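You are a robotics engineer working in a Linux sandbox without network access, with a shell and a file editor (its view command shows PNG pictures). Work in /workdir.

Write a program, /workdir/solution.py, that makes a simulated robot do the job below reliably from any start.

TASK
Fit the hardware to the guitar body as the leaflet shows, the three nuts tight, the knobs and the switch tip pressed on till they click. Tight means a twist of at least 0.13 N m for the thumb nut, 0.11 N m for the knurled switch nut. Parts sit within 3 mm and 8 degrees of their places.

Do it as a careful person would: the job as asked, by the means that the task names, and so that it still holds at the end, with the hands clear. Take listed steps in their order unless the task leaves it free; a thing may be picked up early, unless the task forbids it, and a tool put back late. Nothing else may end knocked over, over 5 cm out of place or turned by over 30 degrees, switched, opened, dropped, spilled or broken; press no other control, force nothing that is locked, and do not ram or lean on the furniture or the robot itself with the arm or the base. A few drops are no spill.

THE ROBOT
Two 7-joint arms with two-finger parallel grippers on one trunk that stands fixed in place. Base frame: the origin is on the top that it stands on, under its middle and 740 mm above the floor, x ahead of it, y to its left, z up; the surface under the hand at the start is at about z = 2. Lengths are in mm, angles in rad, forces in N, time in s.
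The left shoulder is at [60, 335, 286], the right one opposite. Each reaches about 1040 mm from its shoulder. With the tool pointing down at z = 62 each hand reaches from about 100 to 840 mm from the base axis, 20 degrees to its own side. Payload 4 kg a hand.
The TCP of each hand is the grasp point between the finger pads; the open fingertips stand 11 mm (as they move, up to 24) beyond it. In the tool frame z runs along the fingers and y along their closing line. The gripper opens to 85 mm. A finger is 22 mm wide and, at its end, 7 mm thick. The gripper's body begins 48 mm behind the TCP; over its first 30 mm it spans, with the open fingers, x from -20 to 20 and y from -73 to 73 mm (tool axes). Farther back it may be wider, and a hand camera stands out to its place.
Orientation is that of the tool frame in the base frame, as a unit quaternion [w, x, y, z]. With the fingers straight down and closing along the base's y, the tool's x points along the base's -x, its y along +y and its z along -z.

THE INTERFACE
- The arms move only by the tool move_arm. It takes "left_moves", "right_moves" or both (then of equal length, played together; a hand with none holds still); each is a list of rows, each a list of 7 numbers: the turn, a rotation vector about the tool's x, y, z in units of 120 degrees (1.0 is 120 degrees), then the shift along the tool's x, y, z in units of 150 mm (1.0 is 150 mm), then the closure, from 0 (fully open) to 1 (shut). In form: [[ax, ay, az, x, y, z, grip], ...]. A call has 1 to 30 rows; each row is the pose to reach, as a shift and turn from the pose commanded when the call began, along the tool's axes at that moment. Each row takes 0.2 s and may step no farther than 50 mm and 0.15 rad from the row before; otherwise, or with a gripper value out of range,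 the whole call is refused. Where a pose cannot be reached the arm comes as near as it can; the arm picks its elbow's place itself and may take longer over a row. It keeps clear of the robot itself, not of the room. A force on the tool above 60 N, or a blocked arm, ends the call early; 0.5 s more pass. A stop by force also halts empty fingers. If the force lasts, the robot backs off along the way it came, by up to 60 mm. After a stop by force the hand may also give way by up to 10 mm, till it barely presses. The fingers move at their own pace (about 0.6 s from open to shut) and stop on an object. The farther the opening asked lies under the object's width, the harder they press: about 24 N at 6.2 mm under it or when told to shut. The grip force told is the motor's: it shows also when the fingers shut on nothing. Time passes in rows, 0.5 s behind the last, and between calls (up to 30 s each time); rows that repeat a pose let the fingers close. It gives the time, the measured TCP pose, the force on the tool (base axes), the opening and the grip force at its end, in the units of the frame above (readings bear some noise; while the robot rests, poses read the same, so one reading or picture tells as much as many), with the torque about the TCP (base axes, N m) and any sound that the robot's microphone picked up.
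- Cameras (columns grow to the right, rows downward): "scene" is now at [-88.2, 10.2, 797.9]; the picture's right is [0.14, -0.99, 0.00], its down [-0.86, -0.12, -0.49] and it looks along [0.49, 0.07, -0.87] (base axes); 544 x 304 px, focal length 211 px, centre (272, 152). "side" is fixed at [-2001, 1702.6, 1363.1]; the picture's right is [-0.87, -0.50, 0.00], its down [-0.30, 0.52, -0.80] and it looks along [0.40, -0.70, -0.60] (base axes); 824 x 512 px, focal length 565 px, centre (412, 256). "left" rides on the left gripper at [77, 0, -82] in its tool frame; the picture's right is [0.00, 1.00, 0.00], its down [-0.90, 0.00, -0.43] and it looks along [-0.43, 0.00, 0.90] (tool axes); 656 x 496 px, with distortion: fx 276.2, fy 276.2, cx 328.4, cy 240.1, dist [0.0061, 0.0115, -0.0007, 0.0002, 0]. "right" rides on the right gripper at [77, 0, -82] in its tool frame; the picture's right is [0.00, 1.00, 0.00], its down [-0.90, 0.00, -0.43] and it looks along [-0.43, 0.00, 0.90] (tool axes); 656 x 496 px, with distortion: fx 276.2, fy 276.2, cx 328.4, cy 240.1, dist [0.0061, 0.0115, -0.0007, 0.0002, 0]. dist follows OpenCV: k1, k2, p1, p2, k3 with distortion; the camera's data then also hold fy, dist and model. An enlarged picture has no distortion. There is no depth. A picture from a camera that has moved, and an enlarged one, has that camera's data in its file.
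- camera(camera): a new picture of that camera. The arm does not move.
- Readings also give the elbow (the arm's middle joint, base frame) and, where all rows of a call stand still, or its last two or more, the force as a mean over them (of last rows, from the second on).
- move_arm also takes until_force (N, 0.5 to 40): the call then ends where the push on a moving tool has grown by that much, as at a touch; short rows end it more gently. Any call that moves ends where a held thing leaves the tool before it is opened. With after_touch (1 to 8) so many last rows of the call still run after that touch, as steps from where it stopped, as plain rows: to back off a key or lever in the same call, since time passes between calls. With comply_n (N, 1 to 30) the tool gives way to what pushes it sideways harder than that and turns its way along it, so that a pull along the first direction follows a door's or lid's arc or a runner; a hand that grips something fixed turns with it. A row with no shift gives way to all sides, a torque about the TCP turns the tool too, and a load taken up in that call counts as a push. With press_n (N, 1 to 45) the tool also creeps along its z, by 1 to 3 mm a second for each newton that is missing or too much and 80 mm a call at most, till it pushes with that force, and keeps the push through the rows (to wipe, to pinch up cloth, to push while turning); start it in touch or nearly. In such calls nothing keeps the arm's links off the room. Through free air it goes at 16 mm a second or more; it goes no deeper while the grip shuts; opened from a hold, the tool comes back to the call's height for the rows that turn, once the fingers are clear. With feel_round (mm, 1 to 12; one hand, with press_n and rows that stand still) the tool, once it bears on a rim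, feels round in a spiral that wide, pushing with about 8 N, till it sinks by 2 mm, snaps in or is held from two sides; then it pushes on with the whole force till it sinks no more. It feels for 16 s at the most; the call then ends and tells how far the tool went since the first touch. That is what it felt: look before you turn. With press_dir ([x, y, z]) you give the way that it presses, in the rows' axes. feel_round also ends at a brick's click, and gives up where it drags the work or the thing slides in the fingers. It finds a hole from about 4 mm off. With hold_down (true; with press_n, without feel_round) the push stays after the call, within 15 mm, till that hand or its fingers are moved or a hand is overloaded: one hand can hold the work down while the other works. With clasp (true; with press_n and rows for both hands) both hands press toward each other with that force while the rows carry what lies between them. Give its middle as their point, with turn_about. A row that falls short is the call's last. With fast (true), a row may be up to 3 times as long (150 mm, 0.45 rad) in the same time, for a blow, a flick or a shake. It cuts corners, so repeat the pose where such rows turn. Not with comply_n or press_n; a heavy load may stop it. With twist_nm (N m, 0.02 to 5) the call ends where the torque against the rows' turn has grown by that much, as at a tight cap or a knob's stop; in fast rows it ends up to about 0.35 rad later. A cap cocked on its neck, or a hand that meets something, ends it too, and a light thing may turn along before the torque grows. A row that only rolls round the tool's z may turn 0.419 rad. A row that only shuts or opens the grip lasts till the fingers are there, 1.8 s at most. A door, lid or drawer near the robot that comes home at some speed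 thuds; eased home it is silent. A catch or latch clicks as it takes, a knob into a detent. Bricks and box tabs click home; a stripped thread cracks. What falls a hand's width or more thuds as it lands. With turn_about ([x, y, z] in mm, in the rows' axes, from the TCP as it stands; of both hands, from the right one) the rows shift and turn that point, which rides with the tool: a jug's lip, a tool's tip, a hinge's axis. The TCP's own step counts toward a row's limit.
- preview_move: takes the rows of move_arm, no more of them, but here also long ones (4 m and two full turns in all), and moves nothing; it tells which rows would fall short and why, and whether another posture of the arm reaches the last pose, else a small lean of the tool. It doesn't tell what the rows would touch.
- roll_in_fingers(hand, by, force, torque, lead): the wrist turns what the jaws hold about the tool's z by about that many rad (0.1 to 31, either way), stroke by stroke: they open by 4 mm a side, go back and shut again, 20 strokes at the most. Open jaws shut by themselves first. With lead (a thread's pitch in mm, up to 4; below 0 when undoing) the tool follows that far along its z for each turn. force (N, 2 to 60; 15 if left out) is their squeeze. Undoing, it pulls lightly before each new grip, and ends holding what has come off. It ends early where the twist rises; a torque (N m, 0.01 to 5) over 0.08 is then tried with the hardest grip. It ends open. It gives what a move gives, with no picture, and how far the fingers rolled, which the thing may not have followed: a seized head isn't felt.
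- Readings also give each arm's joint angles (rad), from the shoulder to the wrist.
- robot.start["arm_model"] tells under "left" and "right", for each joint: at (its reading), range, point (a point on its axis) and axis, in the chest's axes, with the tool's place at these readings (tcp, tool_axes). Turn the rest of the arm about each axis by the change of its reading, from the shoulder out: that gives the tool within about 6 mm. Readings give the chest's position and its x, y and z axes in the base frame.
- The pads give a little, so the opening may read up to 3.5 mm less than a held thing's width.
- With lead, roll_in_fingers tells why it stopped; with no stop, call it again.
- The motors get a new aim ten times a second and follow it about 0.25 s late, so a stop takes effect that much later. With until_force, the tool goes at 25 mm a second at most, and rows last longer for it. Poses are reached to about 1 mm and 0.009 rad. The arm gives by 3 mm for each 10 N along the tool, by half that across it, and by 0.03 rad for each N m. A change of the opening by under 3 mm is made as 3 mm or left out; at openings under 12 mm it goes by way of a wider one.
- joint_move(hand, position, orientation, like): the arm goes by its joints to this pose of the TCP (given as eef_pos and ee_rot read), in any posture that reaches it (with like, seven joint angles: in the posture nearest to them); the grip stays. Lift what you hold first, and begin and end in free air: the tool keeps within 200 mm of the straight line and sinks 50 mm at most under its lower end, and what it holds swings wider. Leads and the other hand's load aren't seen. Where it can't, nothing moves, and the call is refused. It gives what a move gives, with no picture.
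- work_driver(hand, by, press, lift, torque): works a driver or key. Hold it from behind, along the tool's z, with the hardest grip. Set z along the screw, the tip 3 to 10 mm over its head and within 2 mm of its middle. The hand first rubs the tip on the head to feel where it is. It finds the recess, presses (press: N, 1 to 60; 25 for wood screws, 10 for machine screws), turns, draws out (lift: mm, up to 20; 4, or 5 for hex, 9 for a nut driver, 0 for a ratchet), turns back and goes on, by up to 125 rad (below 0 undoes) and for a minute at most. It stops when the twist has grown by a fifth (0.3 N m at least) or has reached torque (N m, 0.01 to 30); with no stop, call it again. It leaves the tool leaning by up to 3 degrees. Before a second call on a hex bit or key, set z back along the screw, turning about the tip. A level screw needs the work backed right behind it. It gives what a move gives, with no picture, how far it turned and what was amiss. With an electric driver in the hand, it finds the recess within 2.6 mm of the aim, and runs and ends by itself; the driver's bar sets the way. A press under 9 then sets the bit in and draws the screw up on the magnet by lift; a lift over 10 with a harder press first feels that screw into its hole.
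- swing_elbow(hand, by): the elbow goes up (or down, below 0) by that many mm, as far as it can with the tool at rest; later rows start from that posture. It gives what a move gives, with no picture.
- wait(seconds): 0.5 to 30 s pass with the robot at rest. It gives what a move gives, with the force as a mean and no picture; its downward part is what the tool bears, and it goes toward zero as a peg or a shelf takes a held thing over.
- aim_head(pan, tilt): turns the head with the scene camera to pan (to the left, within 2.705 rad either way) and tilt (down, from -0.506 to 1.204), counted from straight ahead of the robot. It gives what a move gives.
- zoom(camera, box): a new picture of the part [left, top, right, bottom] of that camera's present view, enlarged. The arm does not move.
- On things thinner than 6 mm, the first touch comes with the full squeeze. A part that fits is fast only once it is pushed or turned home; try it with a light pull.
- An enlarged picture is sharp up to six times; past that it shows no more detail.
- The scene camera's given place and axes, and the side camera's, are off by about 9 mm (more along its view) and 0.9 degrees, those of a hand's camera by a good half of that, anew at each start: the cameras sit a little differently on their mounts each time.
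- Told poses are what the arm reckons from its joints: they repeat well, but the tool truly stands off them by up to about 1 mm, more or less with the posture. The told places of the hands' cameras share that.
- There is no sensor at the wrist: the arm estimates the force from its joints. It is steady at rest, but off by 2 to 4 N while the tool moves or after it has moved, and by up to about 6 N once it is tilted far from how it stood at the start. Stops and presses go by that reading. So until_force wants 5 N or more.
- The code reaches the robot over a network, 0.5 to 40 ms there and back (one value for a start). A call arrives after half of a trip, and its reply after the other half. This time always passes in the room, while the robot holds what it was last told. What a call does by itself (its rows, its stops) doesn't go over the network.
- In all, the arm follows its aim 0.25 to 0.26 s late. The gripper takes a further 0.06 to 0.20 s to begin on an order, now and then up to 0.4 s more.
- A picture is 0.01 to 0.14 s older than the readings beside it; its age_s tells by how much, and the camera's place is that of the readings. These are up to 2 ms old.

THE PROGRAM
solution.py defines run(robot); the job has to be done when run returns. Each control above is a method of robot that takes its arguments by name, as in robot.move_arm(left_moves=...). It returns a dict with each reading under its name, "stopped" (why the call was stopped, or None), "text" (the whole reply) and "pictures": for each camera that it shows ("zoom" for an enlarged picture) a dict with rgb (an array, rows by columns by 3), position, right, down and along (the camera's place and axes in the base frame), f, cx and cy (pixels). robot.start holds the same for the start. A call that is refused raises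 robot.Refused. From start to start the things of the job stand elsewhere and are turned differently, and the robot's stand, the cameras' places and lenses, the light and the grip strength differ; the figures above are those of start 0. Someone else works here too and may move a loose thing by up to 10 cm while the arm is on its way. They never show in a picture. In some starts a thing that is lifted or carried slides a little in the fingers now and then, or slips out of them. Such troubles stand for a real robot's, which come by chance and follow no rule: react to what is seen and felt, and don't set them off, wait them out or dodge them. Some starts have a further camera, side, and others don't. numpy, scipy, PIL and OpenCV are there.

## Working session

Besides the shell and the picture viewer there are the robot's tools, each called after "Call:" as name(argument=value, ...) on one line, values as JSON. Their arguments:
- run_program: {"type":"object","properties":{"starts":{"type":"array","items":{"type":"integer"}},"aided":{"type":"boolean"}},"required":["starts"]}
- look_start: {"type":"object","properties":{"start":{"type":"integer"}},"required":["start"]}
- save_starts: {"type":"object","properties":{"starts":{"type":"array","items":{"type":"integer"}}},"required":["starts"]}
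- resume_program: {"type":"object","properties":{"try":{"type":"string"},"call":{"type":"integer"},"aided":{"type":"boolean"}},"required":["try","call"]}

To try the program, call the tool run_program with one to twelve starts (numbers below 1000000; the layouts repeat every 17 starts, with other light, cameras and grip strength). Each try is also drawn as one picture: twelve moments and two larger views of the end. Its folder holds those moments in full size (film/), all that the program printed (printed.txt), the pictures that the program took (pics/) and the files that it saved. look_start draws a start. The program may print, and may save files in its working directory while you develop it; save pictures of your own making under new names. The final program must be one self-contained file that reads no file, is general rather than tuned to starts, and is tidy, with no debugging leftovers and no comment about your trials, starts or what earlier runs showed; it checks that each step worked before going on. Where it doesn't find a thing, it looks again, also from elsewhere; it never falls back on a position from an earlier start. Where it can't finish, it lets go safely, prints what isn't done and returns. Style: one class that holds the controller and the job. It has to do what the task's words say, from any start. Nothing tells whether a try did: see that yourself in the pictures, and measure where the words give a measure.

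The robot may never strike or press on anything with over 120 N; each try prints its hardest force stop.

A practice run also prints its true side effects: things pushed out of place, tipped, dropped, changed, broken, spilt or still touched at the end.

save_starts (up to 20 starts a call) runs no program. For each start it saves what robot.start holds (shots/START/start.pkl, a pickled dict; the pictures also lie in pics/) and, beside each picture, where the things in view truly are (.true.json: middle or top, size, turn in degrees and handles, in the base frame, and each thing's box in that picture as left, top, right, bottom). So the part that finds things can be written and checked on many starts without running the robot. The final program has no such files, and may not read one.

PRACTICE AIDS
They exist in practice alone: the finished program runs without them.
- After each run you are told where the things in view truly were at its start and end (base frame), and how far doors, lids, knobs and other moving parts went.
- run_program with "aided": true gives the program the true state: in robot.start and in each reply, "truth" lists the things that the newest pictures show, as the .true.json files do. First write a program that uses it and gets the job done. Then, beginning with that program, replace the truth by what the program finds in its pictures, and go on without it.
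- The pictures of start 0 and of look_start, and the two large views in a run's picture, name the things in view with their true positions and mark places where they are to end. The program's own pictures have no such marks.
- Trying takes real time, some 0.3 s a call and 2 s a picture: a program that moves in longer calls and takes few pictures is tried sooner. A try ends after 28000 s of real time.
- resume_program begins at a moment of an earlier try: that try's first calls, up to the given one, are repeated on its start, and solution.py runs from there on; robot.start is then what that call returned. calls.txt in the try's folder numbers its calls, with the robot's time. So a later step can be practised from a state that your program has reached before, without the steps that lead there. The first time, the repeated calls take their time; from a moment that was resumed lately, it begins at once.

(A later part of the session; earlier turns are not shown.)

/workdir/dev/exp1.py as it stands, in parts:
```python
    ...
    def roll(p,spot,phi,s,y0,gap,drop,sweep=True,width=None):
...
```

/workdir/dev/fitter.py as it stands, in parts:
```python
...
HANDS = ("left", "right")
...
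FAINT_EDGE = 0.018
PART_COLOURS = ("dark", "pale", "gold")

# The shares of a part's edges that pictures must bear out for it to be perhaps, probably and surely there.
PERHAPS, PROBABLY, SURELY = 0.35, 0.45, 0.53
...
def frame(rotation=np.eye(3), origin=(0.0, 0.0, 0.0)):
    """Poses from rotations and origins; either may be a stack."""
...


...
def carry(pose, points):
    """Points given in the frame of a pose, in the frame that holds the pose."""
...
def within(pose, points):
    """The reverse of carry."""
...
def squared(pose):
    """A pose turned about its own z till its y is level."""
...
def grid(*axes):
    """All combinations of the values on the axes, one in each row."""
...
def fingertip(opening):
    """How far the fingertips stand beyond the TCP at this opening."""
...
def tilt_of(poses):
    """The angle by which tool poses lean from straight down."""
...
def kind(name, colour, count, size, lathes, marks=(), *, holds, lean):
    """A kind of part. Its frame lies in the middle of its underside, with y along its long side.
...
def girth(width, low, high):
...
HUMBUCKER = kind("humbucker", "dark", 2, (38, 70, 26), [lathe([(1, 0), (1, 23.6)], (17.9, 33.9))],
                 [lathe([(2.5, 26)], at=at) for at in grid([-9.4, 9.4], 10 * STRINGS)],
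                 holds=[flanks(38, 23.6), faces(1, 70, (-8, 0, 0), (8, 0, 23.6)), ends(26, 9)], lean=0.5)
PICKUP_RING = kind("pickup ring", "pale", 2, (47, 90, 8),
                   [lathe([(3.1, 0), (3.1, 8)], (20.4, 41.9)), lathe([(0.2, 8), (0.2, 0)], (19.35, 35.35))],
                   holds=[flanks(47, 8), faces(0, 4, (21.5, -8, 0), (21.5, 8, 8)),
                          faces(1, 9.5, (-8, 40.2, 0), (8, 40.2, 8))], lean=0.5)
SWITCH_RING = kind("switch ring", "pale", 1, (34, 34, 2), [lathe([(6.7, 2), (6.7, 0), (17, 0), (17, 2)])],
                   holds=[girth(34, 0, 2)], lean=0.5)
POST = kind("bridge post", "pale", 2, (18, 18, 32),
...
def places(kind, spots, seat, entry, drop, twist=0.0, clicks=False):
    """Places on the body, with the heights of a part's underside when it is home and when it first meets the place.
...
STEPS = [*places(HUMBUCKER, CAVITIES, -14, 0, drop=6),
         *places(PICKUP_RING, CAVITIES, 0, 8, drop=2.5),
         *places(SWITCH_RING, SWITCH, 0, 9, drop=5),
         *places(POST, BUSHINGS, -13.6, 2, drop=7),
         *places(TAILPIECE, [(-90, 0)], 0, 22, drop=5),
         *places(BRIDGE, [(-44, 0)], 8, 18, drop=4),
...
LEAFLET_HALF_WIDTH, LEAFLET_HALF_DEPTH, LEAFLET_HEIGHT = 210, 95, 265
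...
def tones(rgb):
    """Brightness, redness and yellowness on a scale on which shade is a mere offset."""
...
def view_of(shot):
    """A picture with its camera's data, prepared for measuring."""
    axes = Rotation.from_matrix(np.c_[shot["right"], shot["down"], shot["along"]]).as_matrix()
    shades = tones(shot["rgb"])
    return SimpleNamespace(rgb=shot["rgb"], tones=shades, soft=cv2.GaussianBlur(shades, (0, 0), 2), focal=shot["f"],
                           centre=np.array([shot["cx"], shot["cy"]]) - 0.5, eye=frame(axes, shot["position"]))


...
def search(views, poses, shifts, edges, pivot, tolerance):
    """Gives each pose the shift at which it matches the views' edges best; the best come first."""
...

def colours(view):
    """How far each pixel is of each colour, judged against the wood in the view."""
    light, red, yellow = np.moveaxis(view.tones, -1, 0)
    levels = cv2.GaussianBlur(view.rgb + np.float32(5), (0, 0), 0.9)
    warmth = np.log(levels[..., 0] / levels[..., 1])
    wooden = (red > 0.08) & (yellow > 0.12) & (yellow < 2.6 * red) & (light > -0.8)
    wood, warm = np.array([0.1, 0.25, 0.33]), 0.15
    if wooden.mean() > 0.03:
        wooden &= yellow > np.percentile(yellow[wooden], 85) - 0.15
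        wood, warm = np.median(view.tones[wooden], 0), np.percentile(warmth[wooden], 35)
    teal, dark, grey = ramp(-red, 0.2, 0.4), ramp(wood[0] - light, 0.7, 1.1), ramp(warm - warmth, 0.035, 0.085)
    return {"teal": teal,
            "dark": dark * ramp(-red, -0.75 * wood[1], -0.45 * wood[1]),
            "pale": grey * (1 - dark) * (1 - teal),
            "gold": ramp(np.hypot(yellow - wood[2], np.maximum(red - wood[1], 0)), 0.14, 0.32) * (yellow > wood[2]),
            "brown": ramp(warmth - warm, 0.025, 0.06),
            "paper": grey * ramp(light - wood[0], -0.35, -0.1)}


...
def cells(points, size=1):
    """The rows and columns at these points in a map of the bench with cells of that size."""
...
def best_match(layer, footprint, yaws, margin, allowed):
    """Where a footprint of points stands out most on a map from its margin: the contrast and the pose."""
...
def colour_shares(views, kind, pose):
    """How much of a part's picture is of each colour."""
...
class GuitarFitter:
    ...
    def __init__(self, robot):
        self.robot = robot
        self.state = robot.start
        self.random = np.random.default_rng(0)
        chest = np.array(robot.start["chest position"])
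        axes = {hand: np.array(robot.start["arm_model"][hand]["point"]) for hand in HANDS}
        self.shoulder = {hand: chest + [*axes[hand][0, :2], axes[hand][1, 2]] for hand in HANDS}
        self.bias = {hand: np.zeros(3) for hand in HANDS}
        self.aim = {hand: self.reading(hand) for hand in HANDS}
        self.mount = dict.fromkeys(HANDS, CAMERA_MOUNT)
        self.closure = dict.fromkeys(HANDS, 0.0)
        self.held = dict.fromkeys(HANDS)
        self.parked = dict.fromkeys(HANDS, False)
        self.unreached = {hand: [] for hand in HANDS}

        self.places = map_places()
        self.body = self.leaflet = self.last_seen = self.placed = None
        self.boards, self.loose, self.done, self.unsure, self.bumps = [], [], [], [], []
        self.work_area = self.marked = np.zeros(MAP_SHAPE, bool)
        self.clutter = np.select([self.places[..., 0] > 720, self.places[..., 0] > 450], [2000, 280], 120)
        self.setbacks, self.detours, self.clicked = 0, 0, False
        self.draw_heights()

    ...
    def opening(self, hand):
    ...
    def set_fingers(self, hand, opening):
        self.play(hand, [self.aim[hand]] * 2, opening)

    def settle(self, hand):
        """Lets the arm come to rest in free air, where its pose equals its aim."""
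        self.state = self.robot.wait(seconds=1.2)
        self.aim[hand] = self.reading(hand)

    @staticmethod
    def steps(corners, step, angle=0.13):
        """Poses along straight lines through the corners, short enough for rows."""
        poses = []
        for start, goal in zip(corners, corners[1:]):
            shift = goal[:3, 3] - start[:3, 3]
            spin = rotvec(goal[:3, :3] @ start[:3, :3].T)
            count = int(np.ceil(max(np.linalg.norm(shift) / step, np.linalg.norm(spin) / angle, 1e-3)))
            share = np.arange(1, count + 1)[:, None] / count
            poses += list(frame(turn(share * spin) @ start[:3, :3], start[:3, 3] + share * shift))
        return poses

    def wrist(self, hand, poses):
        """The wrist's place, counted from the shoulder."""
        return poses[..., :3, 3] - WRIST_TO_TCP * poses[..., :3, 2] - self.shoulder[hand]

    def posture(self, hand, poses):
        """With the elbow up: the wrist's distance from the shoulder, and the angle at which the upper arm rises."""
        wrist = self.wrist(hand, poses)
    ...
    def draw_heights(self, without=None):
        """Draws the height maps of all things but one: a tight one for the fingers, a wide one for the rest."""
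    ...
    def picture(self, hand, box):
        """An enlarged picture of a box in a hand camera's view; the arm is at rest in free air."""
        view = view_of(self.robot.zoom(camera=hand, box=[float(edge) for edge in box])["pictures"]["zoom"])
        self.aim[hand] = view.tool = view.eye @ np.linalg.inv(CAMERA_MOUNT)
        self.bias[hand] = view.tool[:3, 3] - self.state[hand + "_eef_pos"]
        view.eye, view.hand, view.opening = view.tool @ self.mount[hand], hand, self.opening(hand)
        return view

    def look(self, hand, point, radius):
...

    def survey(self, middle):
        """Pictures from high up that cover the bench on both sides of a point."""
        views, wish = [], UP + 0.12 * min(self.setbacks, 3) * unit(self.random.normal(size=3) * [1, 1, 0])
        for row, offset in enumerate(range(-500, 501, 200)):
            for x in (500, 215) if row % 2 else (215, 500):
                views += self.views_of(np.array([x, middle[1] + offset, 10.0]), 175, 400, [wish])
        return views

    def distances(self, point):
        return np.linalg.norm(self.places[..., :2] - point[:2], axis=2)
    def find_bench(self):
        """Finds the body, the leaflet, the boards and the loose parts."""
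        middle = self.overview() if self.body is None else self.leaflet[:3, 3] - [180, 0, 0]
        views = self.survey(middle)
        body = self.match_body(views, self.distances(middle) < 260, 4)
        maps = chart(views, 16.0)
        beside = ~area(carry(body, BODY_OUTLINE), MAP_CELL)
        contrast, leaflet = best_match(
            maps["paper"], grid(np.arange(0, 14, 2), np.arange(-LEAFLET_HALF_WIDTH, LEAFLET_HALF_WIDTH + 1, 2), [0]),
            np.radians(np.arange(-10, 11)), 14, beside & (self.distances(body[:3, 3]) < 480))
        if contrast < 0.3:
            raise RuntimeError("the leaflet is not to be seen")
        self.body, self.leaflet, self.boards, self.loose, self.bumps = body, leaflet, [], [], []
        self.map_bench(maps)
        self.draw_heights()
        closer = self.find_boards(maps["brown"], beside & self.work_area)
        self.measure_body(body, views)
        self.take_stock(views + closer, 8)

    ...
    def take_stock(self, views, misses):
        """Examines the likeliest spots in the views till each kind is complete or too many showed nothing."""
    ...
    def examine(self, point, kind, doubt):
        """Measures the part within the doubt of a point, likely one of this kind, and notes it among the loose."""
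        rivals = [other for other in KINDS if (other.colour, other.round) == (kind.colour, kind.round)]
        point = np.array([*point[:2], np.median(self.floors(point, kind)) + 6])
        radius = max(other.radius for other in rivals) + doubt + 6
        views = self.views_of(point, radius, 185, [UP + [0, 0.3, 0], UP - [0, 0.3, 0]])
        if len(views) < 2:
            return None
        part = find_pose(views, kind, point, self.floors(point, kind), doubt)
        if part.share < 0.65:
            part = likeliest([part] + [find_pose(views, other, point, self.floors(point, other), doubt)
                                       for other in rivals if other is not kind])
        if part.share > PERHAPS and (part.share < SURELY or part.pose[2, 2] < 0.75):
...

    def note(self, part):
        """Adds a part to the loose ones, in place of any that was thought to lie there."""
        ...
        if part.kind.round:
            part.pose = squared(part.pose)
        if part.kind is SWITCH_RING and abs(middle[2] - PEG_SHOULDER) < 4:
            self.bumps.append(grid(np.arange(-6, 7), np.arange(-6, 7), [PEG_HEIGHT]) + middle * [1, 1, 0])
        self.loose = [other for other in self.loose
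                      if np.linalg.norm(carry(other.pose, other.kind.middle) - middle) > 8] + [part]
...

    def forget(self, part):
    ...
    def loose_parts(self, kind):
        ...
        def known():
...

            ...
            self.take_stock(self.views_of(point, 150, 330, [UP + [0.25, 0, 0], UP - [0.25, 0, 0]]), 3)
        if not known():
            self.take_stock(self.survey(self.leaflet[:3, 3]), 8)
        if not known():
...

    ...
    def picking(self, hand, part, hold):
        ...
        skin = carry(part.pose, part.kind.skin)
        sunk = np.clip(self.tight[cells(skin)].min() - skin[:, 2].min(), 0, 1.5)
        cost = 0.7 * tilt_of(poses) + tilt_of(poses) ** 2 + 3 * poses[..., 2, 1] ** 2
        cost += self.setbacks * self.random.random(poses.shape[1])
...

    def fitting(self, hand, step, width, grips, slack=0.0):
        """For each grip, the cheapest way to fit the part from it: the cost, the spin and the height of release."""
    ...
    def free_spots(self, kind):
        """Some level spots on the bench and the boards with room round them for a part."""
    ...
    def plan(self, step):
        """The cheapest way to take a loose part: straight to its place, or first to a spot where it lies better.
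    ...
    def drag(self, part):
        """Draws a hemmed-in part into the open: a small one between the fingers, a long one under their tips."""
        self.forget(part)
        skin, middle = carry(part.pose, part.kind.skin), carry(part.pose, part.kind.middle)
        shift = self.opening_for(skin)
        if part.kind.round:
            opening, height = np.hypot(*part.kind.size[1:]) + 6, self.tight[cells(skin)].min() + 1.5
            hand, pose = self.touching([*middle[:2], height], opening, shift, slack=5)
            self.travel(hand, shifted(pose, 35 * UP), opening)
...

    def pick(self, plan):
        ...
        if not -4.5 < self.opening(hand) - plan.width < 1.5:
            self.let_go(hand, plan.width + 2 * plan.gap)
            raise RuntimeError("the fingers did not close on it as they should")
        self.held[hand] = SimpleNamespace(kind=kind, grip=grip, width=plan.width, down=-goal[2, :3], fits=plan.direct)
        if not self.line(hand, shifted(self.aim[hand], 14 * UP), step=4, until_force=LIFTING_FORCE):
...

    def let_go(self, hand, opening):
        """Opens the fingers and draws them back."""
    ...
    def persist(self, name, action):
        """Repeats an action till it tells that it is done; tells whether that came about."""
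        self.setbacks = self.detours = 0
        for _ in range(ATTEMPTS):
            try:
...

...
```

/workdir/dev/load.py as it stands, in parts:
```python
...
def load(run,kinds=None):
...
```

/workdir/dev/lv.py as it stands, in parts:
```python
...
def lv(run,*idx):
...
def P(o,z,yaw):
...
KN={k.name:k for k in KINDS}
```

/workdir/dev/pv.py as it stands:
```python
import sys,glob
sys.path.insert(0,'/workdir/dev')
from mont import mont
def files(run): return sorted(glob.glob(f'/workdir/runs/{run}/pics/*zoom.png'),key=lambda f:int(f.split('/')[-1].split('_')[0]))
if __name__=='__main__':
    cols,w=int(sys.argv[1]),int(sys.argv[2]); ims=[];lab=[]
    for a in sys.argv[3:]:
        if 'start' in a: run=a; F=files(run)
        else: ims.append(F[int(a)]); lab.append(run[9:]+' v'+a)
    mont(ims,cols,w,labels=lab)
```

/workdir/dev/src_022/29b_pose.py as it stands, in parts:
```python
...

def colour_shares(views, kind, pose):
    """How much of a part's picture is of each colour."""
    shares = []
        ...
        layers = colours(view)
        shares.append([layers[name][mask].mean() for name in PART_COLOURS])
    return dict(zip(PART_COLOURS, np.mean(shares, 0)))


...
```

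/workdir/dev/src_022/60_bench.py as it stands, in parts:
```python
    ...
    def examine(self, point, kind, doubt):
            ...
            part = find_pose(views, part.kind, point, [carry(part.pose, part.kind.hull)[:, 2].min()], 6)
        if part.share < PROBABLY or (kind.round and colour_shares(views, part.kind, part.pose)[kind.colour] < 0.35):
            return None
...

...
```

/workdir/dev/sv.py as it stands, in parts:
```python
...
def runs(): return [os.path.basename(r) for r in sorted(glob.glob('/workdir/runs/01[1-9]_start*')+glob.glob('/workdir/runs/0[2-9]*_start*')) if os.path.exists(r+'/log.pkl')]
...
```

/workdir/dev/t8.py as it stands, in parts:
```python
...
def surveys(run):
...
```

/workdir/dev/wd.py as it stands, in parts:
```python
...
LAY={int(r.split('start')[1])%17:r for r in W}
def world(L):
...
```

```bash
cd /workdir/dev; cp fitter.py /tmp/fitter_old.py; python3 - <<'EOF'
import re
def sub(fn, a, b):
    p='src/'+fn; s=open(p).read(); assert s.count(a)==1,(fn,a,s.count(a)); open(p,'w').write(s.replace(a,b))

# 1 leaflet
sub('60_bench.py','''        contrast, leaflet = best_match(
            maps["paper"], grid(np.arange(0, 14, 2), np.arange(-LEAFLET_HALF_WIDTH, LEAFLET_HALF_WIDTH + 1, 2), [0]),
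            np.radians(np.arange(-10, 11)), 14, beside & (self.distances(body[:3, 3]) < 480))
        if contrast < 0.3:
            raise RuntimeError("the leaflet is not to be seen")
        self.body, self.leaflet, self.boards, self.loose, self.bumps = body, leaflet, [], [], []
''','''        behind = beside & (self.distances(body[:3, 3]) < 480) & (self.places[..., 0] > body[0, 3] + 100)
        self.leaflet = self.match_leaflet(maps["paper"], behind)
        self.body, self.boards, self.loose, self.bumps = body, [], [], []
''')
sub('60_bench.py','''    def survey(self, middle):''','''    @staticmethod
    def match_leaflet(paper, allowed):
        """The leaflet's pose, from the strip along its foot that has paper on it and none before it."""
        front = np.clip(paper - np.roll(cv2.blur(paper, (1, 7)), 11, axis=0), 0, 1)
        strip = grid(np.arange(0, 14, 2), np.arange(-LEAFLET_HALF_WIDTH, LEAFLET_HALF_WIDTH + 1, 2), [0])
        contrast, pose = best_match(front, strip, np.radians(np.arange(-10, 11)), 14, allowed)
        if contrast < 0.3:
            raise RuntimeError("the leaflet is not to be seen")
        return pose

    def survey(self, middle):''')
# 2 colours
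sub('29a_colours.py','''def colours(view):
    """How far each pixel is of each colour, judged against the wood in the view."""
    light, red, yellow = np.moveaxis(view.tones, -1, 0)
    levels = cv2.GaussianBlur(view.rgb + np.float32(5), (0, 0), 0.9)
    warmth = np.log(levels[..., 0] / levels[..., 1])
    wooden = (red > 0.08) & (yellow > 0.12) & (yellow < 2.6 * red) & (light > -0.8)
    wood, warm = np.array([0.1, 0.25, 0.33]), 0.15
    if wooden.mean() > 0.03:
        wooden &= yellow > np.percentile(yellow[wooden], 85) - 0.15
        wood, warm = np.median(view.tones[wooden], 0), np.percentile(warmth[wooden], 35)
    teal,''','''def warmth_of(view):
    levels = cv2.GaussianBlur(view.rgb + np.float32(5), (0, 0), 0.9)
    return np.log(levels[..., 0] / levels[..., 1])


def wood_of(view, least):
    """The three tones and the warmth of the wood in a view, if it fills at least this share of it."""
    light, red, yellow = np.moveaxis(view.tones, -1, 0)
    wooden = (red > 0.08) & (yellow > 0.12) & (yellow < 2.6 * red) & (light > -0.8)
    if wooden.mean() < least:
        return None
    wooden &= yellow > np.percentile(yellow[wooden], 85) - 0.15
    return (*np.median(view.tones[wooden], 0), np.percentile(warmth_of(view)[wooden], 35))


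def colours(view):
    """How far each pixel is of each colour, judged against the wood in the view and in its camera's surveys."""
    (light, red, yellow), warmth = np.moveaxis(view.tones, -1, 0), warmth_of(view)
    usual = np.median(view.woods or [PLAIN_WOOD], 0)
    *wood, warm = wood_of(view, 0.15) or usual
    if view.woods:
        warm = np.clip(warm, usual[3] - 0.03, usual[3] + 0.02)
    teal,''')
sub('10_head.py','''PART_COLOURS = ("dark", "pale", "gold")
''','''
# The colours that parts have, and the three tones and the warmth of wood in neutral light.
PART_COLOURS, PLAIN_WOOD = ("dark", "pale", "gold"), (0.1, 0.25, 0.33, 0.15)
''')
sub('28_edges.py','''                           centre=np.array([shot["cx"], shot["cy"]]) - 0.5, eye=frame(axes, shot["position"]))''',
'''                           centre=np.array([shot["cx"], shot["cy"]]) - 0.5, eye=frame(axes, shot["position"]), woods=[])''')
sub('50_views.py','''view.eye, view.hand, view.opening = view.tool @ self.mount[hand], hand, self.opening(hand)
''','''view.eye, view.hand, view.opening = view.tool @ self.mount[hand], hand, self.opening(hand)
        view.woods = self.woods[hand]
''')
sub('30_init.py','''        self.unreached = {hand: [] for hand in HANDS}
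''','''        self.unreached = {hand: [] for hand in HANDS}
        self.woods = {hand: [] for hand in HANDS}
''')
sub('60_bench.py','''175, 400, [wish])
        return views''','''175, 400, [wish])
        for view in views:
            self.woods[view.hand] += filter(None, [wood_of(view, 0.4)])
        return views''')
# 3 switch ring
sub('26_parts.py','holds=[girth(34, 0, 2)]','holds=[girth(34, -2, 2)]')
sub('26_parts.py','SWITCH, 0, 9, drop=5)','SWITCH, 0, 9, drop=6)')
sub('70_plans.py','''skin[:, 2].min(), 0, 1.5)
''','''skin[:, 2].min(), 0, 1.5) + 3 * (part.kind is SWITCH_RING)
''')
sub('80_job.py','''self.tight[cells(skin)].min() + 1.5
''','''self.tight[cells(skin)].min() + part.kind.size[2] / 12
''')
# 4 doubts
sub('60_bench.py','''            return None
        return self.note(part)
''','''            return None
        depth, aside, _ = within(self.leaflet, carry(part.pose, part.kind.middle))
        return None if depth > -3 and abs(aside) < LEAFLET_HALF_WIDTH else self.note(part)
''')
sub('60_bench.py','''            part.pose = squared(part.pose)
''','''            part.pose = squared(part.pose)
        if any(np.linalg.norm(middle - point) < 8 for point in self.doubted):
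            part.share = min(part.share, SURELY - 0.01)
''')
sub('60_bench.py','''        if not known():
            self.take_stock(self.survey(self.leaflet[:3, 3]), 8)''','''        if not known() or (self.setbacks % 3 == 2 and all(part.share < SURELY for part in known())):
            self.take_stock(self.survey(self.leaflet[:3, 3]), 8)''')
sub('80_job.py','''        self.forget(part)
        if not -4.5 <''','''        self.forget(part)
        self.doubted.append(carry(part.pose, kind.middle))
        if not -4.5 <''') if False else None
sub('80_job.py','''                self.forget(part)
                raise RuntimeError("the fingers met''','''                self.forget(part)
                self.doubted.append(carry(part.pose, kind.middle))
                raise RuntimeError("the fingers met''')
sub('80_job.py','''            self.let_go(hand, plan.width + 2 * plan.gap)
            raise RuntimeError("the fingers did not''','''            self.let_go(hand, plan.width + 2 * plan.gap)
            self.doubted.append(carry(part.pose, kind.middle))
            raise RuntimeError("the fingers did not''')
sub('80_job.py','''        self.setbacks = self.detours = 0
''','''        self.setbacks, self.detours, self.doubted = 0, 0, []
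''')
sub('30_init.py','''self.unsure, self.bumps = [], [], [], [], []''','''self.unsure, self.bumps, self.doubted = [], [], [], [], [], []''')
EOF
./build.sh logged.py
sed -i 's/v.mount=L\[.mount.\]\[v.hand\]; out.append(v)/v.mount=L["mount"][v.hand]; v.woods=[]; out.append(v)/' lv.py
cat > t10.py <<'EOF'
from sv import *
from t8 import surveys
from multiprocessing import Pool
import importlib.util
sp=importlib.util.spec_from_file_location('old','/tmp/fitter_old.py'); old=importlib.util.module_from_spec(sp); sp.loader.exec_module(old)
def job(run):
    out=[]
    log=open(f'/workdir/runs/{run}/log.txt').read()
    S=surveys(run)
    if not S: return out
    woods={h:[] for h in HANDS}
    for v in lv(run,*S[0])[0]: woods[v.hand]+=filter(None,[wood_of(v,0.4)])
    lines=log.split('\n')
    for i,l in enumerate(lines):
        if not l.strip().startswith('examine ['): continue
        ind=len(l)-len(l.lstrip()); j=i+1; F=[]
        while j<len(lines) and not lines[j].strip().startswith(('examined','!!')):
            m=re.search(r'find_pose \[\[(.*?)\].* = \{kind=(.*?) pose=<\[(.*?)\] z\[(.*?)\] yaw(\S+)> merit=(\S+) share=(\S+)\}',lines[j])
            if m: F.append(m)
            j+=1
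        if not F or j>=len(lines): continue
        n=max(len(m[1]) for m in F); m=max([m for m in F if len(m[1])==n],key=lambda m:float(m[6]))
        k=KN[m[2]]
        if not k.round or float(m[7])<PROBABLY: continue
        pose=P(np.array(m[3].split(),float),np.array(m[4].split(),float)+[0,0,1e-4],float(m[5]))
        t=re.search(r'TRUE \[(.*?)\]',lines[j]); true='?' if not t else np.linalg.norm(carry(pose,k.middle)-np.array(t[1].split(','),float))<6
        V=lv(run,*[int(x[1:]) for x in m[1].split()])[0]
        for v in V: v.woods=woods[v.hand]
        a=old.colour_shares(V,k,pose)[k.colour]; b=colour_shares(V,k,pose)[k.colour]
        out.append((run,m[1],k.name,float(m[7]),true,a,b,len(V[0].woods),pose[:3,3].round()))
    return out
if __name__=='__main__':
    R=[r for r in runs() if r.startswith(('015','016','023','022'))]
    with Pool(2) as PP: res=sum(PP.map(job,R),[])
    pickle.dump(res,open('/tmp/t10.pkl','wb'))
    print(len(res))
    for r in res:
        if (r[4] is not True and r[4]!=True) or min(r[5],r[6])<0.5: print(*r[:5],f"{r[5]:.2f} -> {r[6]:.2f}",*r[7:])
EOF
export OMP_NUM_THREADS=1 OPENBLAS_NUM_THREADS=1; time python3 t10.py
```

```text
345
015_start343 v54 v55 cream tone knob 0.579 ? 0.87 -> 0.87 8 [353. 525.  -0.]
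015_start343 v64 v65 cream tone knob 0.65 ? 0.11 -> 0.11 8 [252. 523.  -1.]
015_start346 v54 v55 v56 switch tip 0.768 ? 0.96 -> 0.96 6 [ 505. -331.    6.]
015_start352 v43 v44 v45 black volume knob 0.677 True 0.35 -> 0.35 7 [198. 310.  17.]
015_start352 v52 v53 knurled switch nut 0.767 ? 0.84 -> 0.84 7 [ 190. -409.    0.]
015_start352 v57 v58 v59 switch tip 0.855 ? 0.98 -> 0.98 7 [ 174. -344.    5.]
015_start354 v74 v75 knurled switch nut 0.712 ? 0.81 -> 0.74 6 [ 326. -835.   17.]
015_start354 v80 v81 v82 switch tip 0.76 ? 0.99 -> 0.99 6 [ 339. -859.   22.]
016_start358 v63 v64 switch tip 0.714 ? 0.99 -> 0.99 5 [ 554. -105.   -0.]
016_start360 v68 v69 v70 switch tip 0.865 ? 1.00 -> 1.00 6 [ 382. -317.    5.]
016_start365 v235 v236 thumb nut 0.636 True 0.36 -> 0.65 4 [172. -52.  59.]
016_start365 v240 v241 v242 thumb nut 0.732 ? 0.12 -> 0.65 4 [199. -43.  57.]
016_start365 v259 v260 v261 thumb nut 0.686 ? 0.15 -> 0.91 4 [198. -43.  58.]
016_start365 v320 v321 v322 thumb nut 0.703 ? 0.29 -> 0.67 4 [199. -43.  58.]
016_start365 v360 v361 v362 thumb nut 0.691 ? 0.11 -> 0.80 4 [199. -43.  57.]
016_start365 v381 v382 v383 thumb nut 0.74 ? 0.28 -> 0.68 4 [199. -43.  58.]
016_start365 v438 v439 v440 thumb nut 0.697 True 0.46 -> 0.91 4 [198. -43.  57.]
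016_start365 v467 v468 thumb nut 0.695 True 0.48 -> 0.72 4 [259. 199.   2.]
016_start369 v62 v63 v64 bridge post 0.465 ? 0.17 -> 0.15 5 [266. 249.  27.]
016_start371 v87 v88 v89 switch tip 0.812 ? 0.99 -> 0.99 16 [ 340. -858.   22.]
023_start374 v94 v95 switch ring 0.777 ? 0.01 -> 1.00 5 [431. -40.  46.]
023_start374 v132 v133 switch ring 0.748 True 0.50 -> 1.00 5 [447. -15.  46.]
023_start374 v136 v137 switch ring 0.719 True 0.50 -> 1.00 5 [448. -16.  45.]
023_start374 v140 v141 switch ring 0.718 True 0.50 -> 1.00 5 [446. -19.  46.]
023_start378 v58 v59 v60 switch tip 0.768 ? 0.99 -> 0.99 5 [ 568. -181.    6.]
023_start378 v138 v139 v140 switch tip 0.733 ? 0.97 -> 0.97 5 [ 574. -197.    5.]
023_start378 v142 v143 v144 switch tip 0.796 ? 0.96 -> 0.96 5 [ 420. -264.   23.]
023_start379 v62 v63 v64 switch tip 0.746 ? 0.84 -> 0.84 5 [ 218. -215.    4.]
023_start379 v149 v150 v151 switch tip 0.704 ? 0.85 -> 0.85 5 [ 199. -197.    4.]
023_start379 v153 v154 v155 switch tip 0.696 ? 0.92 -> 0.92 5 [ 356. -232.   23.]
023_start388 v63 v64 black volume knob 0.625 True 0.43 -> 0.43 5 [ 381. -301.   17.]
023_start388 v70 v71 knurled switch nut 0.758 ? 0.78 -> 0.74 5 [ 326. -836.   17.]
023_start388 v74 v75 v76 switch tip 0.806 ? 0.88 -> 0.88 5 [ 340. -860.   23.]
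023_start388 v191 v192 v193 switch tip 0.712 ? 0.61 -> 0.90 5 [ 100. -904.    4.]
023_start390 v382 v383 cream tone knob 0.55 ? 0.15 -> 0.15 8 [498.  50.  -1.]
real	1m35.744s
user	2m58.199s
sys	0m4.970s
```

```bash
cd /workdir/dev; export OMP_NUM_THREADS=1 OPENBLAS_NUM_THREADS=1; python3 - <<'EOF'
import pickle,numpy as np
res=pickle.load(open('/tmp/t10.pkl','rb'))
for n in sorted({r[2] for r in res}):
    v=np.sort([r[6] for r in res if r[2]==n]); print(n,len(v),np.round(v[:8],2))
EOF
python3 pv.py 3 500 015_start352 43 44 45; cp /workdir/pics/a.png /workdir/pics/b.png; python3 pv.py 4 400 015_start343 54 55 64 65
```

```text
black volume knob 54 [0.35 0.43 0.57 0.58 0.59 0.6  0.61 0.62]
bridge post 51 [0.15 0.58 0.78 0.79 0.86 0.86 0.87 0.89]
cream tone knob 55 [0.11 0.15 0.68 0.75 0.75 0.75 0.8  0.8 ]
knurled switch nut 30 [0.65 0.66 0.68 0.71 0.72 0.73 0.73 0.74]
switch ring 40 [0.81 0.99 0.99 0.99 0.99 1.   1.   1.  ]
switch tip 41 [0.84 0.85 0.88 0.88 0.9  0.91 0.92 0.94]
thumb nut 74 [0.65 0.65 0.65 0.66 0.67 0.68 0.68 0.69]
```

View /workdir/pics/b.png

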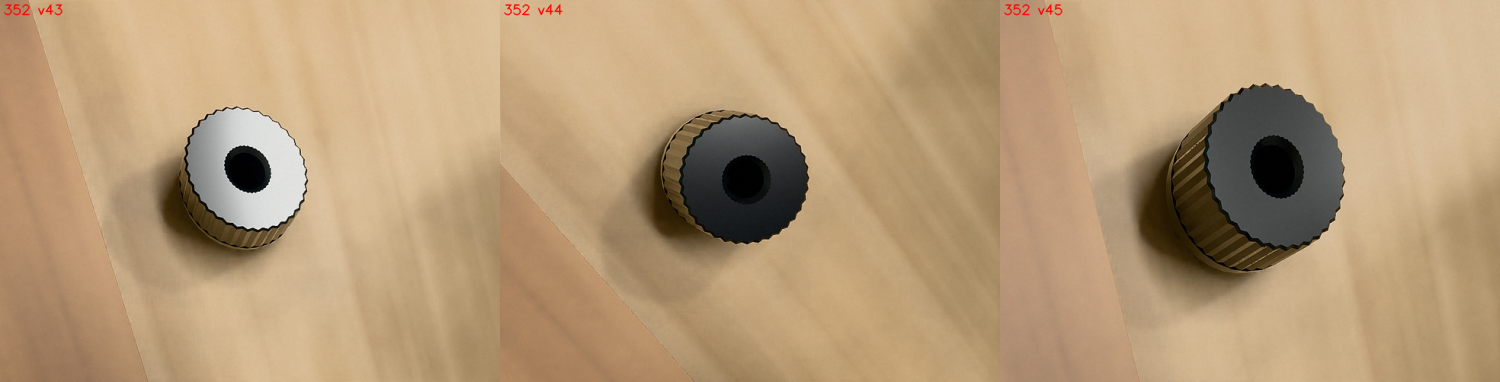

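```bash
cd /workdir/dev; export OMP_NUM_THREADS=1 OPENBLAS_NUM_THREADS=1; sed -e 's/a=old.colour_shares(V,k,pose)\[k.colour\]; b=colour_shares(V,k,pose)\[k.colour\]/a=np.array([list(colour_shares([v],k,pose).values()) for v in V]); b=0/' -e '/print(len(res))/,$d' t10.py > t11.py; python3 t11.py; python3 - <<'EOF'
import pickle,numpy as np
res=pickle.load(open('/tmp/t10.pkl','rb'))
for n in sorted({r[2] for r in res}):
    R=[r for r in res if r[2]==n]
    print(n)
    for i,c in enumerate(('dark','pale','gold')):
        mx=np.sort([r[5][:,i].max() for r in R]); me=np.sort([r[5][:,i].mean() for r in R])
        print('   ',c,'max',np.round(mx[:4],2),np.round(mx[-4:],2),'mean',np.round(me[:4],2),np.round(me[-4:],2))
EOF
```

```text
black volume knob
    dark max [0.59 0.61 0.64 0.65] [0.88 0.88 0.89 0.93] mean [0.35 0.43 0.57 0.58] [0.82 0.84 0.85 0.87]
    pale max [0.06 0.07 0.07 0.07] [0.37 0.64 0.69 0.7 ] mean [0.05 0.06 0.06 0.06] [0.26 0.27 0.35 0.46]
    gold max [0.   0.   0.   0.01] [0.15 0.15 0.19 0.2 ] mean [0. 0. 0. 0.] [0.13 0.14 0.14 0.15]
bridge post
    dark max [0. 0. 0. 0.] [0.16 0.16 0.17 0.29] mean [0. 0. 0. 0.] [0.07 0.08 0.11 0.16]
    pale max [0.42 0.68 0.85 0.91] [0.99 1.   1.   1.  ] mean [0.15 0.58 0.78 0.79] [0.96 0.96 0.97 0.97]
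    gold max [0. 0. 0. 0.] [0.   0.01 0.02 1.  ] mean [0. 0. 0. 0.] [0.   0.01 0.01 0.73]
cream tone knob
    dark max [0. 0. 0. 0.] [0.12 0.27 0.73 0.81] mean [0. 0. 0. 0.] [0.06 0.11 0.71 0.79]
    pale max [0.12 0.16 0.72 0.76] [0.98 0.99 1.   1.  ] mean [0.11 0.15 0.68 0.75] [0.94 0.96 0.98 0.99]
    gold max [0. 0. 0. 0.] [0.05 0.05 0.06 0.07] mean [0. 0. 0. 0.] [0.03 0.03 0.04 0.04]
knurled switch nut
    dark max [0. 0. 0. 0.] [0.02 0.03 0.04 0.25] mean [0. 0. 0. 0.] [0.01 0.02 0.02 0.13]
    pale max [0.74 0.76 0.76 0.76] [0.91 0.91 0.92 0.92] mean [0.65 0.66 0.68 0.71] [0.82 0.84 0.84 0.85]
    gold max [0. 0. 0. 0.] [0.09 0.11 0.17 0.19] mean [0. 0. 0. 0.] [0.05 0.07 0.09 0.09]
switch ring
    dark max [0. 0. 0. 0.] [0. 0. 0. 0.] mean [0. 0. 0. 0.] [0. 0. 0. 0.]
    pale max [0.83 0.99 1.   1.  ] [1. 1. 1. 1.] mean [0.81 0.99 0.99 0.99] [1. 1. 1. 1.]
    gold max [0. 0. 0. 0.] [0. 0. 0. 0.] mean [0. 0. 0. 0.] [0. 0. 0. 0.]
switch tip
    dark max [0. 0. 0. 0.] [0. 0. 0. 0.] mean [0. 0. 0. 0.] [0. 0. 0. 0.]
    pale max [0. 0. 0. 0.] [0.03 0.04 0.04 0.06] mean [0. 0. 0. 0.] [0.01 0.01 0.01 0.03]
    gold max [0.85 0.89 0.9  0.94] [1. 1. 1. 1.] mean [0.84 0.85 0.88 0.88] [0.99 0.99 0.99 1.  ]
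thumb nut
    dark max [0. 0. 0. 0.] [0.25 0.25 0.26 0.26] mean [0. 0. 0. 0.] [0.15 0.16 0.17 0.19]
    pale max [0.   0.   0.   0.01] [0.45 0.47 0.58 0.69] mean [0. 0. 0. 0.] [0.24 0.33 0.34 0.35]
    gold max [0.68 0.72 0.74 0.74] [1. 1. 1. 1.] mean [0.65 0.65 0.65 0.66] [0.99 0.99 1.   1.  ]
```

```bash
cd /workdir/dev; python3 - <<'EOF'
def sub(fn, a, b):
    p='src/'+fn; s=open(p).read(); assert s.count(a)==1,(fn,a,s.count(a)); open(p,'w').write(s.replace(a,b))
sub('29b_pose.py','''def colour_shares(views, kind, pose):
    """How much of a part's picture is of each colour."""''','''def has_colour(views, kind, pose):
    """Tells whether a thing has the colour of a kind; it is dark if any view shows it so, since glare makes pale."""''')
sub('29b_pose.py','''        shares.append([layers[name][mask].mean() for name in PART_COLOURS])
    return dict(zip(PART_COLOURS, np.mean(shares, 0)))
''','''        shares.append([layers[name][mask].mean() for name in ("dark", kind.colour)])
    dark, own = np.transpose(shares)
    return kind.colour == "dark" if dark.max() > 0.45 else own.mean() > 0.45
''')
sub('60_bench.py','''colour_shares(views, part.kind, part.pose)[kind.colour] < 0.35''','''not has_colour(views, part.kind, part.pose)''')
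EOF
./build.sh logged.py; export OMP_NUM_THREADS=1 OPENBLAS_NUM_THREADS=1; cat mock.py | head -80; cat tp4.py | head -60
```

```text
from wd import *
import fitter
class Refused(Exception): pass
class Mock:
    Refused=Refused
    def __init__(s): s.start=start; s.st=dict(start); s.rng=np.random.default_rng(1); s.n=0
    def pose(s,h):
        w,x,y,z=s.st[h+'_ee_rot']; return frame(Rotation.from_quat([x,y,z,w]).as_matrix(),s.st[h+'_eef_pos'])
    def out(s,**k): s.st={**s.st,'stopped':None,'text':'','heard':'',**k}; return s.st
    def move_arm(s,**k):
        h='left' if 'left_moves' in k else 'right'; R=np.array(k[h+'_moves']); assert len(R)<=30; s.n+=len(R)
        P=frame(turn(R[:,:3]*np.radians(120)),R[:,3:6]*150); D=np.linalg.inv(np.r_[[np.eye(4)],P[:-1]])@P
        assert np.linalg.norm(D[:,:3,3],axis=1).max()<50 and np.linalg.norm(rotvec(D),axis=1).max()<.15
        p=s.pose(h)@P[-1]; x,y,z,w=Rotation.from_matrix(p[:3,:3]).as_quat(); wd=85*(1-R[-1,6])
        if wd==0: wd=getattr(s,'w',0)
        return s.out(**{h+'_eef_pos':list(p[:3,3]),h+'_ee_rot':[w,x,y,z],h+'_grip_width':wd},heard='snap' if k.get('until_force',0)>30 and s.rng.random()<.6 else '')
    def preview_move(s,**k): return dict(text='')
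    def wait(s,**k): return s.out()
    def joint_move(s,**k): return s.out()
    def roll_in_fingers(s,**k): return s.out(stopped='the twist at the wrist rose to the torque asked for' if s.rng.random()<.6 else 'nothing')
f=world(int(sys.argv[1])); m=f.robot=Mock(); f.prepare=lambda:True
f.look=lambda h,p,r:SimpleNamespace(tool=f.aim[h],eye=f.aim[h]@CAMERA_MOUNT)
S=lambda k,p:SimpleNamespace(kind=k,pose=p,share=.8,merit=-p[2,3])
fitter.refit=lambda v,k,p,*a:S(k,p); fitter.search=lambda v,p,*a:p; fitter.fit=lambda v,p,*a:p; fitter.edge_support=lambda *a:(1,1)
from tp4 import settle
_pick=f.pick
def pick(p): m.w=p.width; print('pick',p.part.kind.name,p.hand,p.direct,m.n); _pick(p)
f.pick=pick; _lg=f.let_go
def lg(h,o):
    if f.held[h]: m.last=f.aim[h]@np.linalg.inv(f.held[h].grip)
    _lg(h,o)
f.let_go=lg; _dr=f.drag
def dr(p): m.last=p.pose; m.drag=True; print('drag'); _dr(p)
f.drag=dr
def ex(pt,k,d=14):
    p=settle(k,m.last); p[:2,3]+=pt[:2]-carry(p,k.middle)[:2]; return f.note(S(k,p))
f.examine=ex
for k in KINDS:
    while f.missing(k)>0: f.note(S(k,frame(origin=[p for p in f.free_spots(k) if p[0]>120][0])))
f.run()
from wd import *
from multiprocessing import Pool
import time
def settle(kind,pose):
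    z=pose[:3,2]
    if z[2]>0.6: R=turn(swing(z,UP))@pose[:3,:3]
    elif z[2]<-0.7: R=turn(swing(z,-UP))@pose[:3,:3]
    else: R=turn(swing(z,unit(z*[1,1,0])))@pose[:3,:3]
    m=carry(pose,kind.middle); p=frame(R,m-R@kind.middle); lo=carry(p,kind.hull)[:,2].min()
    fl=17.5 if carry(pose,kind.hull)[:,2].min()>15 else 0
    p=shifted(p,(fl-lo)*UP)
    return squared(p) if kind.round else p
def job(a):
    L,mode=a
    f=world(L); out=f"L{L} mode {mode}"; rng=np.random.default_rng(L)
    for s in STEPS:
        if not any(p.kind is s.kind for p in f.loose):
            sp=[p for p in f.free_spots(s.kind) if 170<p[0]<560 and min(np.hypot(*(p-f.shoulder[h])[:2]) for h in HANDS)>200] or [p for p in f.free_spots(SWITCH_TIP) if 170<p[0]<560]; R=turn(rng.uniform(0,6.3)*UP)@(turn([np.pi/2,0,0]) if s.kind is SWITCH_TIP else np.eye(3))
            f.loose.append(SimpleNamespace(kind=s.kind,pose=settle(s.kind,frame(R,sp[0]+UP*8)),share=.7))
        if mode and s.kind not in (SWITCH_RING,PICKUP_RING):
            for q in f.loose:
                if q.kind is s.kind:
                    sp=[p for p in f.free_spots(s.kind) if 170<p[0]<560 and min(np.hypot(*(p-f.shoulder[h])[:2]) for h in HANDS)>200] or [p for p in f.free_spots(SWITCH_TIP) if 170<p[0]<560]; q.pose=settle(s.kind,frame(turn(rng.uniform(0,6.3)*UP)@turn([0,mode*np.pi/2,0]),sp[0]*[1,1,0]+UP*(sp[0][2]+(0 if mode==0 else s.kind.size[2] if mode==2 else s.kind.size[0]/2))))
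                    f.draw_heights()
        if mode==0 and s.kind not in (SWITCH_TIP,TAILPIECE,BRIDGE): f.loose.remove([p for p in f.loose if p.kind is s.kind][0]); f.done.append(s); f.draw_heights(); continue
        chain=[]; f.detours=0
        for k in range(7):
            p=f.plan(s)
            if p is None:
                q=f.loose_parts(s.kind)[0]; f.forget(q); f.last_seen=None; f.loose.append(q)
                try:
                    f.draw_heights(without=q); skin=carry(q.pose,q.kind.skin); sh=f.opening_for(skin); mid=carry(q.pose,q.kind.middle); t0=time.time()
                    if q.kind.round: h,po=f.touching([*mid[:2],f.tight[cells(skin)].min()+1.5],np.hypot(*q.kind.size[1:])+6,sh,5)
                    else:
                        crest=skin[skin[:,2]>skin[:,2].max()-1]; crest=crest[np.linalg.norm(crest-crest.mean(0),axis=1).argmin()]; h,po=f.touching(crest,0,sh)
                    chain.append(f"[{h[0]} tilt{np.degrees(tilt_of(po)):.0f} sh{sh.round()} {time.time()-t0:.1f}s]")
                except RuntimeError: chain.append('NOROOM'); break
                q.pose=shifted(q.pose,sh); f.draw_heights(); chain.append('drag'); continue
            g=np.linalg.inv(p.part.pose)@p.pose; f.forget(p.part); f.last_seen=None
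            chain.append(f"T{tilt(p.part.pose):.0f}{p.hand[0]}w{p.width:.0f}p{np.degrees(tilt_of(p.pose)):.0f}c{p.cost:.0f}")
            if p.direct: chain.append(f"fit{np.degrees(tilt_of(g)):.0f}"); break
            c,goal=f.resting(p.hand,s,p.width,g,f.free_spots(s.kind)); f.detours+=1
            pp=goal@np.linalg.inv(g); chain.append(f"set{np.degrees(tilt_of(goal)):.0f}/{tilt(pp):.0f}"+('' if np.isfinite(c) else 'INF'))
            f.loose.append(SimpleNamespace(kind=s.kind,pose=settle(s.kind,pp),share=.7)); f.draw_heights()
        else: f.loose.pop()
        if len(chain)>(2 if mode<2 else 4) or not chain[-1].startswith('fit'): out+=f"\n   {s.kind.name[:10]} "+' '.join(chain)
        f.done.append(s); f.draw_heights()
    return out
if __name__=='__main__':
    with Pool(2) as P:
        for o in P.imap(job,eval(sys.argv[1]) if len(sys.argv)>1 else [(L,0) for L in sorted(LAY)]+[(0,1),(6,1),(3,2),(14,2)]): print(o,flush=True)
```

```bash
cd /workdir/dev; export OMP_NUM_THREADS=1 OPENBLAS_NUM_THREADS=1; cat > t12.py <<'EOF'
from wd import *
from multiprocessing import Pool
def desc(f,s,p):
    if p is None: return 'None'
    g=np.linalg.inv(p.part.pose)@p.pose
    lift=f.fitting(p.hand,s,p.width,g[None])[2][0]
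    return f"{p.hand[0]} direct={p.direct} cost{p.cost:.1f} tilt{np.degrees(tilt_of(p.pose)):.0f} tip_z={carry(g,[0,0,fingertip(p.width)])[2]:.1f} gap{p.gap} lift{lift:.1f}"
def job(L):
    f=world(L); s=STEPS[4]; f.done=list(STEPS[:4]); f.loose=[p for p in f.loose if p.kind not in (HUMBUCKER,PICKUP_RING)]; f.draw_heights()
    out=[f"L{L}"]
    if any(p.kind is SWITCH_RING for p in f.loose): out.append('peg '+desc(f,s,f.plan(s)))
    f.loose=[p for p in f.loose if p.kind is not SWITCH_RING]; f.draw_heights()
    for name,pt in (('floor',[p for p in f.free_spots(SWITCH_RING) if 200<p[0]<500][0]),('body',carry(f.body,[60,-80,0]))):
        f.loose.append(SimpleNamespace(kind=SWITCH_RING,pose=frame(origin=pt),share=.7)); f.draw_heights()
        out.append(name+' '+desc(f,s,f.plan(s))); f.loose.pop()
    return ' | '.join(out)
if __name__=='__main__':
    with Pool(2) as P:
        for o in P.imap(job,sorted(LAY)): print(o,flush=True)
EOF
python3 t12.py; time python3 mock.py 0 | tail -5
```

```text
L0 | peg r direct=True cost0.9 tilt0 tip_z=-3.0 gap6.0 lift3.6 | floor r direct=True cost2.0 tilt0 tip_z=-2.0 gap6.0 lift2.6 | body l direct=True cost2.0 tilt0 tip_z=-2.0 gap6.0 lift2.6
L1 | peg r direct=True cost0.9 tilt0 tip_z=-3.0 gap6.0 lift3.6 | floor l direct=True cost2.0 tilt0 tip_z=-2.0 gap6.0 lift2.6 | body r direct=True cost2.0 tilt0 tip_z=-2.0 gap6.0 lift2.6
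L2 | peg r direct=True cost0.9 tilt1 tip_z=-3.0 gap6.0 lift3.6 | floor l direct=True cost2.0 tilt0 tip_z=-2.0 gap6.0 lift2.6 | body l direct=True cost2.0 tilt0 tip_z=-2.0 gap6.0 lift2.6
L3 | peg r direct=True cost0.9 tilt0 tip_z=-3.0 gap6.0 lift3.6 | floor l direct=True cost2.0 tilt0 tip_z=-2.0 gap6.0 lift2.6 | body r direct=True cost2.0 tilt0 tip_z=-2.0 gap6.0 lift2.6
L4 | peg r direct=True cost0.9 tilt0 tip_z=-3.0 gap6.0 lift3.6 | floor r direct=True cost2.0 tilt0 tip_z=-2.0 gap6.0 lift2.6 | body l direct=True cost2.0 tilt0 tip_z=-2.0 gap6.0 lift2.6
L5 | peg r direct=True cost0.9 tilt2 tip_z=-3.0 gap6.0 lift3.6 | floor l direct=True cost3.3 tilt0 tip_z=-2.0 gap6.0 lift2.6 | body r direct=True cost2.0 tilt0 tip_z=-2.0 gap6.0 lift2.6
L6 | peg l direct=True cost0.9 tilt0 tip_z=-3.0 gap6.0 lift3.6 | floor l direct=True cost3.2 tilt0 tip_z=-2.0 gap6.0 lift2.6 | body r direct=True cost2.0 tilt0 tip_z=-2.0 gap6.0 lift2.6
L7 | peg r direct=True cost0.9 tilt0 tip_z=-3.0 gap6.0 lift3.6 | floor l direct=True cost2.9 tilt0 tip_z=-2.0 gap6.0 lift2.6 | body l direct=True cost2.0 tilt0 tip_z=-2.0 gap6.0 lift2.6
L8 | peg r direct=True cost0.9 tilt1 tip_z=-3.0 gap6.0 lift3.6 | floor l direct=True cost2.0 tilt0 tip_z=-2.0 gap6.0 lift2.6 | body l direct=True cost2.0 tilt0 tip_z=-2.0 gap6.0 lift2.6
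L9 | peg r direct=True cost0.9 tilt0 tip_z=-3.0 gap6.0 lift3.6 | floor r direct=True cost2.0 tilt0 tip_z=-2.0 gap6.0 lift2.6 | body l direct=True cost2.0 tilt0 tip_z=-2.0 gap6.0 lift2.6
L10 | peg r direct=True cost0.9 tilt2 tip_z=-3.0 gap6.0 lift3.6 | floor r direct=True cost2.2 tilt0 tip_z=-2.0 gap6.0 lift2.6 | body r direct=True cost2.2 tilt0 tip_z=-2.0 gap6.0 lift2.6
L11 | peg r direct=True cost0.9 tilt2 tip_z=-3.0 gap6.0 lift3.6 | floor l direct=True cost2.5 tilt0 tip_z=-2.0 gap6.0 lift2.6 | body l direct=True cost2.0 tilt0 tip_z=-2.0 gap6.0 lift2.6
L12 | peg r direct=True cost0.9 tilt1 tip_z=-3.0 gap6.0 lift3.6 | floor r direct=True cost2.0 tilt0 tip_z=-2.0 gap6.0 lift2.6 | body l direct=True cost2.0 tilt0 tip_z=-2.0 gap6.0 lift2.6
L14 | peg r direct=True cost1.7 tilt0 tip_z=-3.0 gap6.0 lift3.6 | floor r direct=True cost2.0 tilt0 tip_z=-2.0 gap6.0 lift2.6 | body None
pick cream tone knob right True 4220
pick black volume knob right True 4497
pick black volume knob right True 4652
black volume knob: it is not home yet
All parts are fitted.
real	0m49.530s
user	0m48.461s
sys	0m1.051s
```

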